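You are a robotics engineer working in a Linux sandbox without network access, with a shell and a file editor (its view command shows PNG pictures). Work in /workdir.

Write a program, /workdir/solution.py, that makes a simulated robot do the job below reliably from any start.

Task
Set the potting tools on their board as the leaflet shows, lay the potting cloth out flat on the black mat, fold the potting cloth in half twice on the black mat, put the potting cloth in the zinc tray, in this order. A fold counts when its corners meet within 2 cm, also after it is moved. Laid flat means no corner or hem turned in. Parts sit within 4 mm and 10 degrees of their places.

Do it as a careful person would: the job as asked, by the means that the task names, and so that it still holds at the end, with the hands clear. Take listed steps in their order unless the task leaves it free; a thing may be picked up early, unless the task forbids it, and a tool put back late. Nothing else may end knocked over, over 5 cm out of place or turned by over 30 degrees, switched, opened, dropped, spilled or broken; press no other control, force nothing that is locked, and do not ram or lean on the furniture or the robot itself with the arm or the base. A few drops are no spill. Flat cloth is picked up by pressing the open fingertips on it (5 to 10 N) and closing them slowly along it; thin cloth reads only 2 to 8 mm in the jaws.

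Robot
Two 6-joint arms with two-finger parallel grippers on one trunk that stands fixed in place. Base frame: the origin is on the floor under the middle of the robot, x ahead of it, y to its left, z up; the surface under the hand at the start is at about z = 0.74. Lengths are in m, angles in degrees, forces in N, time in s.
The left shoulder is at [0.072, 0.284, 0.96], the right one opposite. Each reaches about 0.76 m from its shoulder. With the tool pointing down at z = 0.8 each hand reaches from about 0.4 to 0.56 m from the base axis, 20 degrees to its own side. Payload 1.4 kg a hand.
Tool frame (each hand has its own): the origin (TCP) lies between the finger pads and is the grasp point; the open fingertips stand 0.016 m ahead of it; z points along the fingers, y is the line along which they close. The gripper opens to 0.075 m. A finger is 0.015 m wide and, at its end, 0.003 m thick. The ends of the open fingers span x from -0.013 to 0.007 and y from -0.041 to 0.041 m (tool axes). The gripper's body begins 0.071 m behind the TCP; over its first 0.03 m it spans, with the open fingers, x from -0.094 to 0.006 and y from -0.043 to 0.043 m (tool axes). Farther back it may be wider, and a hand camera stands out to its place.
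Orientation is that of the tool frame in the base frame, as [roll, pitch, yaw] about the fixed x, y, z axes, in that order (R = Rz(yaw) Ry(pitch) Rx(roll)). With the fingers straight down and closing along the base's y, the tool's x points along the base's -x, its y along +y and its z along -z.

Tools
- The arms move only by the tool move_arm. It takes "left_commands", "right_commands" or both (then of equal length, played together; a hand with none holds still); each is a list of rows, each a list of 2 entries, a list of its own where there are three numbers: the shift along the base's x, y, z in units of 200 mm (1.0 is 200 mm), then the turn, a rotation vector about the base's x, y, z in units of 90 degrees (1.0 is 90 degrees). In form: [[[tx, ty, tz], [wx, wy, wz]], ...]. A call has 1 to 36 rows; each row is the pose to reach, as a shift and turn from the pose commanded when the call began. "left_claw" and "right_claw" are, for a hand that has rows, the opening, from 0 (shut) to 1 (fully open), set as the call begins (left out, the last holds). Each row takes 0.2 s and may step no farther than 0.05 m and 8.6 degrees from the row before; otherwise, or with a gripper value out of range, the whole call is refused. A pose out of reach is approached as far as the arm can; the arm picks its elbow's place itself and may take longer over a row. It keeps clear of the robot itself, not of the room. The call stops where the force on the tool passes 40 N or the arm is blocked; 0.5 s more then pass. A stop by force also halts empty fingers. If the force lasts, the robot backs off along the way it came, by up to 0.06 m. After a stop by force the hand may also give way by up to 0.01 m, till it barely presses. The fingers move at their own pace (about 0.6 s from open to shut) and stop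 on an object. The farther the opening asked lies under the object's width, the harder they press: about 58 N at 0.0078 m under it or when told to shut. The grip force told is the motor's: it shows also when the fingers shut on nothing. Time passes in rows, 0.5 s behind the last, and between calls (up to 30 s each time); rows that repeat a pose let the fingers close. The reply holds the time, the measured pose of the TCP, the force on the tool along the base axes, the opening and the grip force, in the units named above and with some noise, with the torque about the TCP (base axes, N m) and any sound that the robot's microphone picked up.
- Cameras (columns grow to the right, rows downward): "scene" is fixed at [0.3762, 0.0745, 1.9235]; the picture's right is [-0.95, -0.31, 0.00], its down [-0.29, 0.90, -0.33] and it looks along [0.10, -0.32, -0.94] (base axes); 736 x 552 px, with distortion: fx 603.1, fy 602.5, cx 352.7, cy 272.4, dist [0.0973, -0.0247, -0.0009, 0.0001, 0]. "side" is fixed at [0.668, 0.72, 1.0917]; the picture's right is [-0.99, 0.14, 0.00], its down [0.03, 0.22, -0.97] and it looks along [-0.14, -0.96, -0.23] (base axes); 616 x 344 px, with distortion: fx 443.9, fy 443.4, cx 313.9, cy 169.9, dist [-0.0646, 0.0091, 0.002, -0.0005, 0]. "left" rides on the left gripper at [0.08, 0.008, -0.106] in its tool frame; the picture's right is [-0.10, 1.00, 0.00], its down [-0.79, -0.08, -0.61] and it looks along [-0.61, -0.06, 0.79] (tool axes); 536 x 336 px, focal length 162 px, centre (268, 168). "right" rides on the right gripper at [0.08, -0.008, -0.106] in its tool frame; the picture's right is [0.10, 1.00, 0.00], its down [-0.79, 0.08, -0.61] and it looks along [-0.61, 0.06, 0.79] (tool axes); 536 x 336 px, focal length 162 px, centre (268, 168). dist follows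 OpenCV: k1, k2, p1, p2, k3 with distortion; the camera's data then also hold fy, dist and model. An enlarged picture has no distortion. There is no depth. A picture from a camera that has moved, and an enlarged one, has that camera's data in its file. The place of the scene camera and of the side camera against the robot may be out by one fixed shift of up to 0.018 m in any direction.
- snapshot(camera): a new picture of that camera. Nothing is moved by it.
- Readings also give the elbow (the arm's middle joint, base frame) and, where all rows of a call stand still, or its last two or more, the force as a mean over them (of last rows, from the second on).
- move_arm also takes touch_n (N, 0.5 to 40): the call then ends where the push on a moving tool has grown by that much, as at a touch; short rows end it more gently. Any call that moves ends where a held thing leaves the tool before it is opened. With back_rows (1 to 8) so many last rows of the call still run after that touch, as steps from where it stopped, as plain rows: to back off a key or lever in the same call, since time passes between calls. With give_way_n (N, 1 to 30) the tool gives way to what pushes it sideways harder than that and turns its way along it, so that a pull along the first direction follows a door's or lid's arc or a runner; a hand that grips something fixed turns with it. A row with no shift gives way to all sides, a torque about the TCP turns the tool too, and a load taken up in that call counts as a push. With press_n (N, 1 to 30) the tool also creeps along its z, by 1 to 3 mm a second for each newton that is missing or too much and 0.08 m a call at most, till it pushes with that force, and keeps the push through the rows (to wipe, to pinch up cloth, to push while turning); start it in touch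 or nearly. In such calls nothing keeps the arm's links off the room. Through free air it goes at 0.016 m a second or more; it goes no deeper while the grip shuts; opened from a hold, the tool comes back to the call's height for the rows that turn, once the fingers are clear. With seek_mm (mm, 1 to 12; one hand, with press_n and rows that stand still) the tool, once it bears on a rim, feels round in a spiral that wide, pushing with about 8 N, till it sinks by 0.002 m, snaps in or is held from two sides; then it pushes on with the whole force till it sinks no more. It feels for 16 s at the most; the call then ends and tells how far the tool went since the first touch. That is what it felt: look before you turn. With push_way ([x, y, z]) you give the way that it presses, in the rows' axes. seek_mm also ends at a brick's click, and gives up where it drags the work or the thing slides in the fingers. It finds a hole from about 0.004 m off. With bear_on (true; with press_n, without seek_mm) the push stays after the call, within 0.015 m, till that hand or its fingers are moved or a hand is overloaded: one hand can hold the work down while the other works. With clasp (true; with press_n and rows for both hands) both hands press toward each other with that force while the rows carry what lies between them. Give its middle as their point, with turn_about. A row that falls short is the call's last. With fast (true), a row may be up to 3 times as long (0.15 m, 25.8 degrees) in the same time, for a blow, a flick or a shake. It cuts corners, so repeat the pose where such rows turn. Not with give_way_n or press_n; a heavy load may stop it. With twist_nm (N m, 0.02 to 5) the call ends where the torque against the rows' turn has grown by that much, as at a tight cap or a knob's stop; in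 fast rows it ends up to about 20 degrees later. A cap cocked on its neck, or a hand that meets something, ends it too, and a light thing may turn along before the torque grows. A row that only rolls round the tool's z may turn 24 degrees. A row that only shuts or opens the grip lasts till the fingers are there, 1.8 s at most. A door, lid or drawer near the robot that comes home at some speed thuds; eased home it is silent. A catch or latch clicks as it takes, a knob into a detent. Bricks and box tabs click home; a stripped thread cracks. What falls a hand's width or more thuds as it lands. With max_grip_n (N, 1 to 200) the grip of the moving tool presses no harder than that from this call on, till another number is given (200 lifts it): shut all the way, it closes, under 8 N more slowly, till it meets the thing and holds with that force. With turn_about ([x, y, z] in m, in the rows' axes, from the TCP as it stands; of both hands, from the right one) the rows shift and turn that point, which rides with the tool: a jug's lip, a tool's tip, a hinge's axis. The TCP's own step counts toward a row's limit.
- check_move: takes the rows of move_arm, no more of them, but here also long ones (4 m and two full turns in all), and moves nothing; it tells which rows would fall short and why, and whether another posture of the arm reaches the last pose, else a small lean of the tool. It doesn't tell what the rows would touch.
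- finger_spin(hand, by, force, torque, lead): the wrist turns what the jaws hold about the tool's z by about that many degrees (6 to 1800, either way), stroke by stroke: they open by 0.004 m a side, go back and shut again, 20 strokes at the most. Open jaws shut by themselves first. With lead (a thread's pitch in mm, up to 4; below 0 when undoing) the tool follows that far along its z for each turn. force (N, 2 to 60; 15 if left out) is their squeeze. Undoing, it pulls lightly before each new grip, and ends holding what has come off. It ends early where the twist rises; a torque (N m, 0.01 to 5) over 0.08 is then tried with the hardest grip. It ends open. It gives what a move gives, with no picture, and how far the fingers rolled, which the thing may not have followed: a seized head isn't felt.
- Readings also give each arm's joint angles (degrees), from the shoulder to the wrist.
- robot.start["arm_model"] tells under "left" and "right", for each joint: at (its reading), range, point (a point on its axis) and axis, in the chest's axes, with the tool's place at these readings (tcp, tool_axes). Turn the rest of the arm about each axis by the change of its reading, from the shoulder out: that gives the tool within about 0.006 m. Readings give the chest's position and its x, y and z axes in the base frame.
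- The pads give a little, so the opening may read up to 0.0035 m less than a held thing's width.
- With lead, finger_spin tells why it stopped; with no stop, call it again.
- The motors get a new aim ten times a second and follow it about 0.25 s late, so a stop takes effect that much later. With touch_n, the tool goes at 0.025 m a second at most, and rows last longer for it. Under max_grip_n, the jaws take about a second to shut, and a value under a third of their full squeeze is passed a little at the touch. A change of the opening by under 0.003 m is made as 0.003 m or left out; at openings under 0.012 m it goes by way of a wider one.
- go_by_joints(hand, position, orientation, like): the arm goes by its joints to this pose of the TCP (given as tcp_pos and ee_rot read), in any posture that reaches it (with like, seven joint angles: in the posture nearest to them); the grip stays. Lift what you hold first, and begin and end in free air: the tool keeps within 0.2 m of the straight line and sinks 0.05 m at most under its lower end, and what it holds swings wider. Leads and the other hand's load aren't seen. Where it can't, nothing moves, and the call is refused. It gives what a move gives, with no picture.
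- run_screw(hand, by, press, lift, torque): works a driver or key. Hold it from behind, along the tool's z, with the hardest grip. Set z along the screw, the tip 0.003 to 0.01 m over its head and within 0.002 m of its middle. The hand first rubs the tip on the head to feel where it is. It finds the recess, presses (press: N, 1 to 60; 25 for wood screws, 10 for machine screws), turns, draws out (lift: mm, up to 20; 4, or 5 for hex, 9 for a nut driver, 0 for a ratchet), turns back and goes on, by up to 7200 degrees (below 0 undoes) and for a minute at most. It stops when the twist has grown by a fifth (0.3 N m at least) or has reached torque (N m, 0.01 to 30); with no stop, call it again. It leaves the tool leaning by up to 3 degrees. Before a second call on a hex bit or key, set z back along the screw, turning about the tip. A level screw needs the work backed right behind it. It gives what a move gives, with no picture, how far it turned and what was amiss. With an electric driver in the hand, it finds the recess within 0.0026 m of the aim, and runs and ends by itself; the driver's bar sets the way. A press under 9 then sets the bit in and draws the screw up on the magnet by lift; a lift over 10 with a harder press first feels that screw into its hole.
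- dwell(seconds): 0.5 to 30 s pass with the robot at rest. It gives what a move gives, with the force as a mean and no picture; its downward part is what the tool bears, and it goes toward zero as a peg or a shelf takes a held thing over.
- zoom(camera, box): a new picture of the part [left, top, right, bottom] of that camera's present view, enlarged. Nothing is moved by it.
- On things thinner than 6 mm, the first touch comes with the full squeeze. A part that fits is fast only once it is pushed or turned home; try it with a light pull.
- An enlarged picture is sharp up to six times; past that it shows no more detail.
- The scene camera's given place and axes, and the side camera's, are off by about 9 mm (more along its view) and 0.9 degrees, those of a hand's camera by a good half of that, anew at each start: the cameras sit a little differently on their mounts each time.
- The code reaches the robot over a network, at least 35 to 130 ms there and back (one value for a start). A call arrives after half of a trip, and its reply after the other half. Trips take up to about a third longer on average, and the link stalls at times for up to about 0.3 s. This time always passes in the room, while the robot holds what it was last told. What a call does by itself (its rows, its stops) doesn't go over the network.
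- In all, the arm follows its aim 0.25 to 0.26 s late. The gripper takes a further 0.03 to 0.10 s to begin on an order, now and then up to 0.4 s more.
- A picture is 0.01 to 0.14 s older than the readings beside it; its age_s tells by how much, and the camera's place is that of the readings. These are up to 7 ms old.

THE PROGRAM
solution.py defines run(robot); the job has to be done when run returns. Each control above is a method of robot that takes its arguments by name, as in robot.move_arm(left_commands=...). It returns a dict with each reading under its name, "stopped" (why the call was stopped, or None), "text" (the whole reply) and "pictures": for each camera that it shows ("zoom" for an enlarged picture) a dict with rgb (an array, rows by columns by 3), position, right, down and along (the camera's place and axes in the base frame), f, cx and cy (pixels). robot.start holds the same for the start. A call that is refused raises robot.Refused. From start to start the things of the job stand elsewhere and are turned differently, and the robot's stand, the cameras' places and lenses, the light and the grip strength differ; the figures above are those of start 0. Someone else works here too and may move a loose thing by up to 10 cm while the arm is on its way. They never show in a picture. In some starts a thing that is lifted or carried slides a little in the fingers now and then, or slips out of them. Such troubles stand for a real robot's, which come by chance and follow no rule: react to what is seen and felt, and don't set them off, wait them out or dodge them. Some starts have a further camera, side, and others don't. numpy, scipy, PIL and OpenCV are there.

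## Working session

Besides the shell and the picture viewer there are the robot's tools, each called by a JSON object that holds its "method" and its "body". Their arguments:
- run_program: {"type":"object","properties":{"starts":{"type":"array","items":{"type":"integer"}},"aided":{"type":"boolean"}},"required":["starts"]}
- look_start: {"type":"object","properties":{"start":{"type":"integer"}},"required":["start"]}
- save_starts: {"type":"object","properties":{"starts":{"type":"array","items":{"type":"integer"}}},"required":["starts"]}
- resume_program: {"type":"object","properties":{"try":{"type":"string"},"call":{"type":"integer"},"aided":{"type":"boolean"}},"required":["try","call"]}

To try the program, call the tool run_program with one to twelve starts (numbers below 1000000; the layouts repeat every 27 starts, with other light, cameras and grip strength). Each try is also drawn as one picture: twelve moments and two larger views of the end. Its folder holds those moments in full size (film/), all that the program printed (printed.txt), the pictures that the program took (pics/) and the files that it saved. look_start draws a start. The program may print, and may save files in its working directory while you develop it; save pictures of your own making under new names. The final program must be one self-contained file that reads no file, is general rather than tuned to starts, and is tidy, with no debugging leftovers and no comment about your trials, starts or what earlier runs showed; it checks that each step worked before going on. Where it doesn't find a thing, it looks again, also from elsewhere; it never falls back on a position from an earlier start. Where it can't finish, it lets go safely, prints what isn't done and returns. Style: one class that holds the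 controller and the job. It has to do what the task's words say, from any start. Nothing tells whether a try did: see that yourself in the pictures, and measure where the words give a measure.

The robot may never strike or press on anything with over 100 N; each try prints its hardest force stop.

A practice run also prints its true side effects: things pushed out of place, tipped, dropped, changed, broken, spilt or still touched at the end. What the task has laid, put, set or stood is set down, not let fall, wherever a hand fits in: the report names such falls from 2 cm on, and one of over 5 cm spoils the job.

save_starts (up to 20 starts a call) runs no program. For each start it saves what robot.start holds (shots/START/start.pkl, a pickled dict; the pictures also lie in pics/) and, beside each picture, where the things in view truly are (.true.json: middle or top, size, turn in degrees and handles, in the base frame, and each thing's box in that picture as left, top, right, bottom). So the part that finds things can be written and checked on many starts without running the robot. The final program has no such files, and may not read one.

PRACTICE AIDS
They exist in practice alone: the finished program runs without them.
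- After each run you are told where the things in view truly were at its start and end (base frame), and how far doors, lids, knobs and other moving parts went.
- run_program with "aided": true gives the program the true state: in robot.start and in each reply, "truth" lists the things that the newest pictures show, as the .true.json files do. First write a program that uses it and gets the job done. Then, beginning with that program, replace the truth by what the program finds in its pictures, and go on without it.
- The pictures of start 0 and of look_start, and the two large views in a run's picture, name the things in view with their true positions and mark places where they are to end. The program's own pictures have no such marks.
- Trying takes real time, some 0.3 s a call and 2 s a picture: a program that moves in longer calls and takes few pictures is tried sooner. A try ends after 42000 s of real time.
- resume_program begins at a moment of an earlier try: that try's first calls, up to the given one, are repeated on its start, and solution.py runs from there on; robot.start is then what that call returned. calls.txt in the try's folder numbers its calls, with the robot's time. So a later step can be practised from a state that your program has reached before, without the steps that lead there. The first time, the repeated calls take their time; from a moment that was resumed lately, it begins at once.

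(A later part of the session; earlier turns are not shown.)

```bash
cd /workdir && cat > t188.py <<'E'
exec(open('dev.py').read())
R=pickle.load(open('tmp/ears.pkl','rb'));ims=[]
for name,out in R:
    for e in out:
        im=np.zeros((170,240,3),np.uint8)
        if e is not None:
            C,k,P=e['C'],e['k'],e['P'];sight=lift_to(C[k],MAT_Z)-e['eye']
            hem,ou=sorted((unit(C[k]-C[k-i]) for i in(1,3)),key=lambda u:u@sight[:2])
            near=P[np.linalg.norm(P-C[k],axis=1)<.07]
            if len(near)>5:
                c=near[(near@(hem+ou)).argmax()]
                g=c+(np.arange(240)[None,:,None]-190)*.0005*hem+(30-np.arange(170)[:,None,None])*.0005*ou
                im=np.ascontiguousarray(sample(e['rgb'],(g-e['origin'])/PLAN_STEP).astype(np.uint8))
                s=np.array([hem,-ou])@sight[:2]/-sight[2]*20
                cv2.arrowedLine(im,(210,130),(int(210+s[0]),int(130+s[1])),(0,255,255),1);cv2.putText(im,name,(2,12),0,.45,(255,255,0),1)
        ims.append(im)
save('tmp/m.png',np.vstack([np.hstack(ims[i:i+8]) for i in range(0,len(ims),8)]))
E
python t188.py
```

```text
(no output)
```

View /workdir/tmp/m.png

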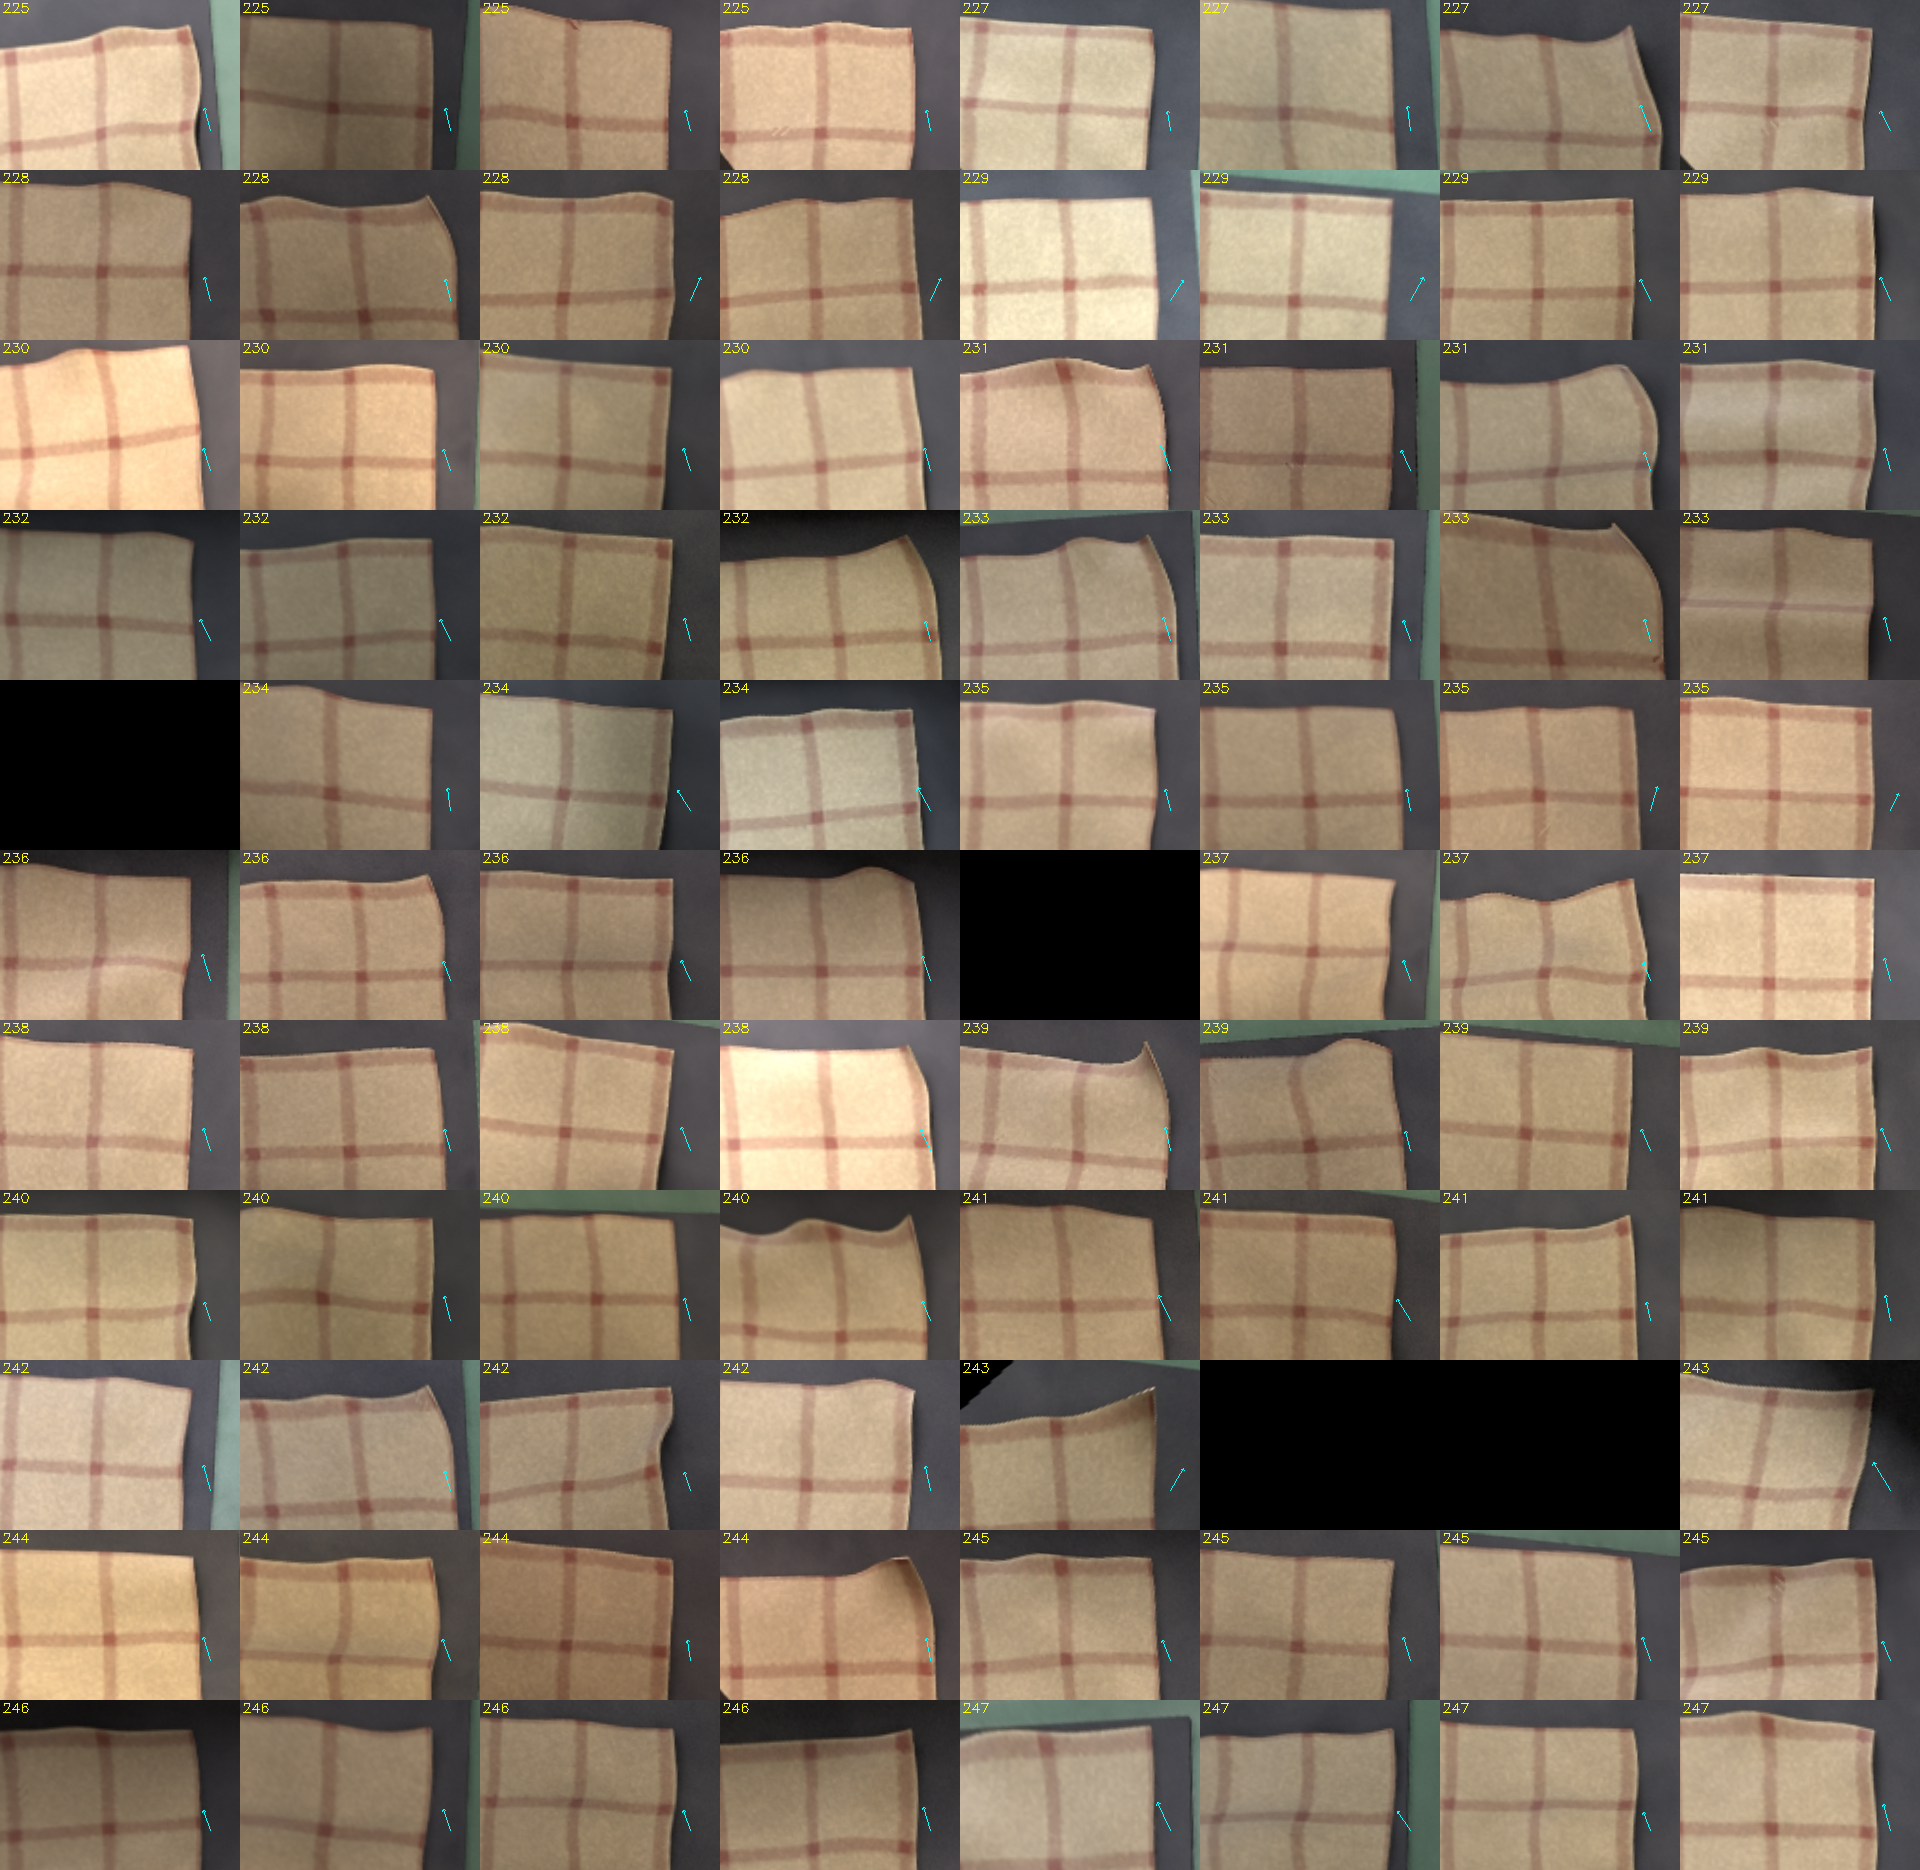

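```bash
cd /workdir && cat > t189.py <<'E'
exec(open('dev.py').read())
R=pickle.load(open('tmp/ears.pkl','rb'))
def twist(P,corner,hem,out,rad=0.04):
    close=P[np.linalg.norm(P-corner,axis=1)<rad]
    if not len(close): return 0.
    along,back=np.array([hem,out])@(close[(close@(out+.6*hem)).argmax()]-P).T
    across_view,toward_view=(np.abs(along-.032)<.012)&(np.abs(back)<.02),(np.abs(back-.038)<.012)&(np.abs(along)<.03)
    if min(across_view.sum(),toward_view.sum())<4: return 0.
    return np.median(back[across_view])-np.median(along[toward_view])
for name,out in R:
    o=[]
    for e in out:
        if e is None: o.append('none');continue
        C,k,P=e['C'],e['k'],e['P'];sight=lift_to(C[k],MAT_Z)-e['eye']
        hem,ou=sorted((unit(C[k]-C[k-i]) for i in(1,3)),key=lambda u:u@sight[:2]);g=(ou-hem)@sight[:2]/-sight[2]
        o.append('%5.1f g%.1f'%(twist(P,C[k],hem,ou,.07)/max(g,1)*1e3,g))
    print(name,' | '.join(o))
E
python t189.py; sed -n 1,30p t130.py | cut -c1-220
```

```text
225   4.3 g1.3 |   0.1 g1.3 |  -2.6 g1.2 |  -0.7 g1.2
227  -2.4 g1.0 |  -7.1 g1.3 |  10.5 g1.7 |  -2.3 g1.4
228  -5.0 g1.4 |  12.6 g1.3 |   2.5 g0.6 |   4.4 g0.5
229   5.3 g0.3 |  -3.3 g0.4 |   1.8 g1.5 |  -0.2 g1.6
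230  16.4 g1.4 |   0.3 g1.3 |  -1.5 g1.4 |   3.7 g1.3
231   3.3 g1.7 |   0.3 g1.4 |  17.7 g1.1 |  -2.1 g1.3
232  -1.5 g1.5 |   1.3 g1.5 |  -2.9 g1.4 |  16.8 g1.2
233   9.6 g1.5 |  -1.2 g1.3 |   8.7 g1.3 |  -3.7 g1.4
234   1.1 g1.2 |  -1.8 g1.2 |  -2.1 g1.6 |   2.2 g1.7
235  -0.8 g1.3 |   3.3 g1.2 |   2.9 g0.8 |  -1.3 g0.4
236   0.3 g1.6 |   8.5 g1.2 |  -0.7 g1.4 |   3.5 g1.5
237   0.0 g1.6 |  -3.1 g1.3 |  14.4 g1.2 |  -0.3 g1.4
238  -2.1 g1.4 |   4.7 g1.3 |  -4.8 g1.6 |  13.6 g1.5
239  11.7 g1.4 |   6.2 g1.2 |  -0.3 g1.4 |   3.5 g1.5
240   1.8 g1.1 |   0.1 g1.5 |   0.6 g1.4 |   8.2 g1.3
241  -1.5 g1.8 |  -0.7 g1.6 |   6.5 g1.1 |   0.3 g1.5
242  -6.3 g1.5 |  13.2 g1.2 |  -0.8 g1.1 |   0.1 g1.4
243  13.5 g0.4 |   0.0 g0.4 |   0.0 g3.7 |  -1.4 g2.2
244   0.9 g1.4 |   4.2 g1.4 |  -4.3 g1.1 |  15.5 g1.3
245   3.4 g1.3 |  -1.8 g1.5 |   0.6 g1.5 |   4.5 g1.3
246   3.4 g1.3 |  -0.6 g1.4 |  -0.7 g1.3 |   5.0 g1.5
247   2.9 g2.0 |   1.7 g1.5 |   1.2 g1.2 |  -1.7 g1.6
# planning-only run of folds and strip steering over layouts
exec(open('t115.py').read().split('\nif __name__')[0])
def synth(j,C):
    grid=plan_points(j.mat[:2,3],.36);n=len(grid);m=cv2.fillPoly(np.zeros((n,n),np.uint8),[np.round((C-grid[0,0])/PLAN_STEP).astype(np.int32)],1)
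    tones=np.dstack([.2*m,-.3*m,4.5+0*m]).astype(np.float32);return cloth_view(grid[0,0],tones,np.zeros((n,n),bool))
def ready(i,seed=0):
    j=jittered(i,seed);j.poses={x.name:j.board@x.seat for x in KIT};j.heap=[]
    def drag(by,*a): j.tray=shifted(j.tray,by)
    j.drag_tray=drag;j.clear_tray();return j
def rect(mid,way,a,b): return np.array([mid+way*a*x+across(way)*b*y for x,y in ((1,1),(-1,1),(-1,-1),(1,-1))])
def dev_strip(*a): pass
def one(i,seed):
    j=ready(i,seed);rng=np.random.default_rng(seed+i)
    C=j.best_square(rect(j.mat[:2,3],direction(heading(j.mat[:,0])+rng.normal(0,.1)),HALF_SIDE,HALF_SIDE))+rng.normal(0,.01,2);v=synth(j,C)
    g=j.crease_grips(v,hem_corners(v),range(4),[HEM_INSET]*4)
    if not g: return 'NO GRIP'
    bad=direction(rng.uniform(0,6.3));P=j.plan_folds(g,FIRST_FOLD,lambda w:.9*(w@bad<0)-.2*w@j.to_tray())
    if not P: return 'NO FOLD'
    p=P[0];S=NS(T=flat_pose(*p.middle,0,heading(p.way)),n=[]);base=lift_to(rect(np.zeros(2),np.r_[1.,0],HALF_SIDE/2,HALF_SIDE),0.)
    j.cloth_in_sight=lambda:synth(j,apply(S.T,base)[:,:2])
    def stroke(hand,T,by,gap,swing):
        pt=apply(inverse(S.T),apply(T,FINGERTIP)*[1,1,0]);mx,my,sw=towed(pt[:2],(lift_to(by*rng.uniform(.85,1),0.)@S.T[:3,:3])[:2]);S.T=S.T@flat_pose(mx,my,0,sw*rng.uniform(.85,1.1))
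        S.n.append('%s%.0f'%(hand[0],norm(by)*1e3));S.front=min(getattr(S,'front',1),apply(inverse(j.table_frame())@S.T,base)[:,0].min()+MAT_HALF[0])
    j.stroke=stroke;t0=time.time();r=j.arrange_strip(p.way);s='f1 %.1f way %d: %s front %.0f (%.0fs)'%(p.cost,np.degrees(heading(p.way)),' '.join(S.n),getattr(S,'front',0)*1e3,time.time()-t0)
    if not r: return s+' NO STRIP'
    Q=j.second_folds(*r);return s+(' f2 %.1f way %d'%(Q[0].cost,np.degrees(heading(Q[0].way))) if Q else ' NO FOLD2')
if __name__=='__main__':
  for i in eval(sys.argv[1]):
    for seed in eval(sys.argv[2]): print(i,seed,one(i,seed),flush=True)
```

```bash
cd /workdir && cat > t190.py <<'E'
exec(open('t130.py').read().split('\nif __name__')[0])
from multiprocessing import Pool
def two(i):
    j=ready(i,0);rng=np.random.default_rng(i)
    C=j.best_square(rect(j.mat[:2,3],direction(heading(j.mat[:,0])+rng.normal(0,.05)),HALF_SIDE,HALF_SIDE))+rng.normal(0,.01,2);v=synth(j,C);g=j.first_grips(v);o=['%d mat %.2f %d'%(i,j.mat[0,3],np.degrees(heading(j.mat[:,0])))]
    for route in(DRAWN_FOLD,FIRST_FOLD):
        w0=-unit(j.mat[:2,3]);P=j.plan_folds(g,route,lambda w:-.2*w@j.to_tray());Q=j.plan_folds(g,route,lambda w:2.5*(w@w0>.7)-.2*w@j.to_tray());s={}
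        for p in P: s.setdefault(round(np.degrees(heading(p.way))),round(p.cost,1))
        for p in Q:
            if p.way@w0<=.7: s.setdefault(round(np.degrees(heading(p.way))),round(p.cost,1))
        o.append({k:float(x) for k,x in s.items()})
    return o
if __name__=='__main__':
    with Pool(2) as p:
        for l in p.imap(two,range(27)): print(*l,flush=True)
E
timeout 150 python t190.py 2>&1 | grep -v "^   " | tail -30
```

```text
0 mat 0.38 -135 {41: 2.9, -139: 4.6} {41: 2.0, -139: 2.8}
1 mat 0.44 -90 {-179: 2.0, 1: 3.0, -89: 7.4} {-179: 1.6, 1: 2.0}
2 mat 0.39 -90 {-179: 2.2, 1: 3.1} {-179: 1.6, 1: 2.2}
3 mat 0.39 -90 {-178: 2.3, 2: 3.3, -88: 4.9} {-178: 1.8, 2: 2.4, -88: 4.3}
4 mat 0.54 -90 {178: 2.8, -2: 4.2} {178: 2.0, -2: 2.4}
5 mat 0.39 -90 {178: 1.9, -2: 2.7} {178: 1.5, -2: 1.6}
6 mat 0.38 -45 {-42: 2.2, 138: 4.5} {-42: 1.6, 138: 2.8}
7 mat 0.49 -90 {180: 2.0, 0: 3.6} {180: 1.5, 0: 2.4}
8 mat 0.38 -45 {-42: 2.1, 138: 3.8} {-42: 1.4, 138: 2.4}
9 mat 0.49 -90 {178: 2.4, -2: 4.3, -92: 6.3} {178: 2.1, -2: 2.7, -92: 5.3}
10 mat 0.42 -90 {177: 2.0, -3: 3.1} {177: 1.5, -3: 2.1}
11 mat 0.44 -90 {-180: 1.9, 0: 3.0} {-180: 1.5, 0: 2.0}
12 mat 0.44 -90 {180: 2.1, 0: 2.9} {180: 1.6, 0: 1.9}
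13 mat 0.44 -90 {-175: 1.7, 5: 2.8} {-175: 1.4, 5: 1.6}
14 mat 0.49 -90 {-178: 1.8, 2: 3.3} {-178: 1.5, 2: 1.8}
15 mat 0.49 -90 {180: 2.0, 0: 3.5} {180: 1.5, 0: 2.3}
```

```bash
cd /workdir && grep -n "^def oblong" -A16 src/e_cloth_vision.py; cat > t191.py <<'E'
exec(open('t186.py').read().split('\nif __name__')[0])
def pv(f,G):
    cam=develop(load(f),G);mid=centre(f);grid=lift_to(plan_points(mid,.33),MAT_Z+.002);px=project(cam,grid);tones=sample(cam.tones,px);unk=~in_view(cam,px);unk[[0,-1]]=unk[:,[0,-1]]=True
    bare=~unk&(np.abs(tones[...,0])<.12)&(tones[...,1]>-.05)&(tones[...,2]<4.8)&(tones[...,2]>3.7)
    if bare.sum()>2000: tones[...,:2]-=np.median(tones[bare],0)[:2]-.02
    br=cv2.blur(((tones[...,0]-tones[...,1]>.17)&(tones[...,0]>.035)&(tones[...,0]<.3)&(tones[...,2]>4.6)).astype(np.float32),(150,150));near=grid[np.unravel_index(br.argmax(),br.shape)][:2]
    unk|=np.linalg.norm(grid[...,:2]-near,axis=2)>.175
    return cloth_view(grid[0,0,:2],tones,unk,near)
def two(d):
    if 'job is done' not in open(d+'/printed.txt').read(): return None
    fs=sorted((int(f.split('/')[-1].split('_')[0]),f) for f in glob.glob(d+'/pics/*zoom.png'))[-9:];G=colour_gain(load(d+'/pics/000_scene.png').rgb);o=[d[-3:]]
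    for k,f in fs:
        if json.load(open(f[:-4]+'.json'))['position'][2]<1.4: continue
        v=pv(f,G)
        if not v or not .2<v.share<.31: continue
        C=hem_corners(v);r=[]
        for k in range(4):
            u,w=(unit(C[k]-C[k-i]) for i in(1,3));P=v.outline
            r.append([norm(P[(P@(u+s*w)).argmax()]-P[(P@(w+s*u)).argmax()])*1e3 for s in(.2,.3)])
        k=((C-v.middle)@[-.3,1]).argmax()
        o.append('%2.0f/%2.0f(%2.0f/%2.0f)'%(*r[k],*np.max(r,0)))
    return o
if __name__=='__main__':
    with Pool(2) as p:
        for l in p.imap(two,sorted(glob.glob('runs/098*')+glob.glob('runs/101*'))):
            if l: print(*l,flush=True)
E
timeout 100 python t191.py
```

```text
219:def oblong(view, closed):
220-    """The folded cloth's corners, anticlockwise from the edge that about faces a direction; its sides; and how far it is from a rectangle."""
221-    corners = hem_corners(view)
222-    corners = np.roll(corners, -int(np.argmax([across(unit(a - b)) @ closed for a, b in zip(corners, np.roll(corners, -1, 0))])), 0)
223-    sides = np.roll(corners, -1, 0) - corners
224-    marks = corners[:, None] + np.linspace(0.08, 0.92, 25)[:, None] * sides[:, None]
225-    skew = abs(norm(corners[0] - corners[2]) - norm(corners[1] - corners[3]))
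226-    return NS(corners=corners, middle=corners.mean(0), sides=np.linalg.norm(sides, axis=1), facing=across(unit(sides[2] - sides[0])),
227-              ragged=cKDTree(view.outline).query(marks)[0].max(1), skew=skew)
228-
229-
230-def towed(point, by):
231-    """Where the strip's middle goes and how far the strip turns when it lies round the origin and is drawn at a point."""
232-    middle, swing, spread = np.zeros(2), 0.0, 0.35 * HALF_SIDE ** 2
233-    for _ in range(5):
234-        arm = point - middle
235-        step = across(arm) @ by / 5 / (spread + arm @ arm)
225 15/12(17/14)  9/ 6(15/14) 160/143(219/206) 160/142(218/206)
227  8/ 6(17/14) 18/13(18/13) 168/107(206/181)
228  7/ 6(14/11)  8/ 8(15/14) 13/10(15/12) 11/11(14/14) 13/10(15/12) 12/10(326/325)
229 10/ 8(17/14)  6/ 6(17/16) 17/14(17/14) 13/10(13/10) 11/10(12/12)
230  9/ 6(15/15) 12/12(17/14) 13/ 9(17/17) 13/ 9(18/18)
231 15/14(26/21) 23/21(23/21) 23/19(23/19) 21/17(21/17) 13/12(13/13)
232  7/ 6(19/19) 10/10(20/10) 40/40(293/286) 40/38(293/286)
233 10/10(23/12) 11/10(20/16) 17/15(19/19) 27/13(27/19) 17/ 8(17/12) 20/15(20/15)
234 14/12(23/16) 19/17(19/17)  2/ 2(285/159)  3/ 2(285/159)
235  4/ 4(18/17)  4/ 4(19/16) 17/14(19/19) 17/17(17/17)
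236 11/ 6(29/ 7) 29/26(29/26) 28/13(28/13) 26/26(26/26) 24/22(24/22)
237 14/14(15/14) 11/10(12/12)
238  9/ 6(17/14) 17/14(17/14)
239 12/10(28/16) 30/ 6(30/12) 32/ 8(32/12)  6/ 6(11/ 8)  5/ 2(13/12)
240 11/ 8(15/11) 11/10(11/10) 15/15(20/20) 15/14(15/14)
241 13/12(13/12) 13/10(13/10) 13/11(13/11) 13/11(14/14) 15/11(15/12)
242 13/11(20/11) 13/12(33/12) 32/17(32/17) 30/ 6(30/14)  2/ 2(300/292)  2/ 2(299/294)
243  9/ 6(11/11) 14/12(14/12) 11/10(15/13) 14/14(14/14)
244  6/ 6(11/ 8)  8/ 8(11/ 8) 17/14(17/14) 17/15(17/15)
245  6/ 6(19/17) 25/23(25/23) 25/21(25/21) 20/17(20/17)
246 13/10(19/16) 17/16(17/16) 17/17(17/17) 23/16(23/16) 19/15(19/15)
247 13/10(17/10) 11/ 8(13/10)  8/ 6(14/14) 10/10(15/12)  6/ 6(13/12) 17/ 6(17/13)
```

```bash
cd /workdir && cat > tmp/e38.py <<'E'
from ed import *
f='src/q_fold.py'
s=open(f).read()
a=s.index('    def corner_rise');b=s.index('    def second_folds')
new='''    def corner_rise(self, corners, k):
        """How high a corner stands: seen at a slant from the nearer hand, its tip juts out over one hem and falls short of the other."""
        hand = min(HANDS, key=lambda h: norm(self.tip(h)[:2] - corners[k]))
        sight = lift_to(corners[k], MAT_Z) - (self.where(hand) @ MOUNT[hand])[:3, 3]
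        hem, out = sorted((unit(corners[k] - corners[k - i]) for i in (1, 3)), key=lambda u: u @ sight[:2])
        near = self.look_at_cloth(hand, corners[k] - 0.04 * hem - 0.015 * out, 0.08)
        if near is None:
            return 0.0
        points = near.outline[(plan_sample(near, near.unknown, near.outline[None])[0] == 0) & (np.linalg.norm(near.outline - corners[k], axis=1) < 0.07)]
        dev_near(self, near, None, corners[k])  # DEV
        along, back = np.array([hem, out]) @ (max(points, key=lambda p: p @ (out + 0.6 * hem), default=0.0) - points).T
        jut, shortfall = back[(np.abs(along - 0.032) < 0.012) & (np.abs(back) < 0.02)], -along[(np.abs(back - 0.038) < 0.012) & (np.abs(along) < 0.03)]
        if min(len(jut), len(shortfall)) < 4:
            return 0.0
        return (np.median(jut) + np.median(shortfall)) / max((out - hem) @ sight[:2] / -sight[2], 1.0)

    def first_folds(self, view):
        """Ways to make the first fold, best first. A corner that stands up must not come to lie uppermost, where nothing holds it down."""
        corners, grips = hem_corners(view), self.first_grips(view)
        self.hover_for(min(grips, key=lambda grip: grip.cost))
        rises = np.array([self.corner_rise(corners, k) for k in range(4)])
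        dev_rises(self, corners, rises)  # DEV

        def sequel(way):
            trailing, far_end = np.array([-way, -self.to_tray()[1] * across(way)]) @ (corners - view.middle).T > 0
            return np.interp(rises, [0.005, 0.01], [0.0, 2.1]) @ (trailing * (0.15 + 0.85 * far_end)) - 0.2 * way @ self.to_tray()

        for route in (DRAWN_FOLD, FIRST_FOLD):
            yield from self.plan_folds(grips, route, sequel)

'''
open(f,'w').write(s[:a]+new+s[b:])
E
PYTHONPATH=. python tmp/e38.py; cat > t192.py <<'E'
exec(open('t130.py').read().split('\nif __name__')[0])
from multiprocessing import Pool
def dev_rises(*a): pass
def dev_near(*a): pass
def two(a):
    i,kk=a
    j=ready(i,0);C=j.best_square(rect(j.mat[:2,3],direction(heading(j.mat[:,0])),HALF_SIDE,HALF_SIDE));v=synth(j,C);H=hem_corners(v)
    j.corner_rise=lambda c,k:.011*(k==kk);j.hover_for=lambda g:0;p=next(j.first_folds(v))
    return i,kk,(H[kk]-v.middle).round(2),j.to_tray().round(2),round(np.degrees(heading(p.way))),round(p.cost,1)
if __name__=='__main__':
    R=pickle.load(open('tmp/ears.pkl','rb'));j=ready(13,0)
    for name,out in R:
        if name not in('228','236','242','243','237'): continue
        o=[]
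        for e in out:
            if e is None: continue
            j.where=lambda h:pose(p=e['eye'])@inverse(MOUNT[h]);j.look_at_cloth=lambda *a:NS(outline=e['P'],origin=e['origin'],unknown=np.zeros((240,240),np.float32))
            o.append(round(float(j.corner_rise(e['C'],e['k']))*1e3,1))
        print(name,o)
    with Pool(2) as p:
        for l in p.imap(two,[(13,1),(13,2),(7,1),(7,3)]): print(*l,flush=True)
E
timeout 100 python t192.py 2>&1 | grep -v "^   "
```

```text
228 [-5.0, 11.7, 2.5, 4.4]
236 [0.3, 8.5, -0.7, 3.5]
237 [0.0, -3.1, 14.4, -0.3]
242 [-6.5, 13.2, -0.8, 0.1]
243 [13.5, 0.0, 0.0, -1.4]
13 1 [ 0.19 -0.19] [-0.08 -1.  ] 0 2.8
13 2 [0.19 0.19] [-0.08 -1.  ] 180 2.1
7 1 [ 0.19 -0.19] [-0.03 -1.  ] 0 3.6
7 3 [-0.19  0.19] [-0.03 -1.  ] 180 2.0
```

```bash
cd /workdir && cat > t193.py <<'E'
exec(open('t130.py').read().split('\nif __name__')[0].replace("bad=direction(rng.uniform(0,6.3));P=j.plan_folds(g,FIRST_FOLD,lambda w:.9*(w@bad<0)","bad=unit(j.mat[:2,3])*(-1 if i in(0,6,8) else 1);P=j.plan_folds(g,DRAWN_FOLD,lambda w:2.1*(w@bad<-.7)"))
from multiprocessing import Pool
def two(i): return i,one(i,0)
if __name__=='__main__':
    with Pool(2) as p:
        for l in p.imap(two,[4,9,0,8,7,13]): print(*l,flush=True)
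E
timeout 75 python t193.py 2>&1 | grep -v "^   "
```

```text
4 f1 4.1 way 0: l60 r30 r130 l95 r130 l95 l130 l30 l30 l30 front -25 (14s) f2 2.4 way -175
9 f1 4.4 way 0: r95 l60 r95 l60 l95 l60 l60 front -11 (12s) f2 1.4 way 173
0 f1 2.6 way 33: r60 r130 r95 front 25 (5s) f2 3.1 way 179
8 f1 2.1 way -42: l95 l130 front 24 (6s) f2 2.1 way -178
7 f1 3.6 way 0: r130 l95 l60 l130 l60 l95 front -18 (10s) f2 1.2 way 171
```

```bash
cd /workdir && ./fin.sh && python -c "import solution;print('ok')" && grep -c "DEV\|dev_" solution.py; cp solution.py tmp/solution_102.py; rm -rf tmp/src_102; cp -r src tmp/src_102; awk 'length>155' solution.py | wc -l
```

```text
unknown self: set() unused methods: {'__init__', 'perform'}
unused globals {'run', 'side', 'nominal_mount'}
ok
0
6
```

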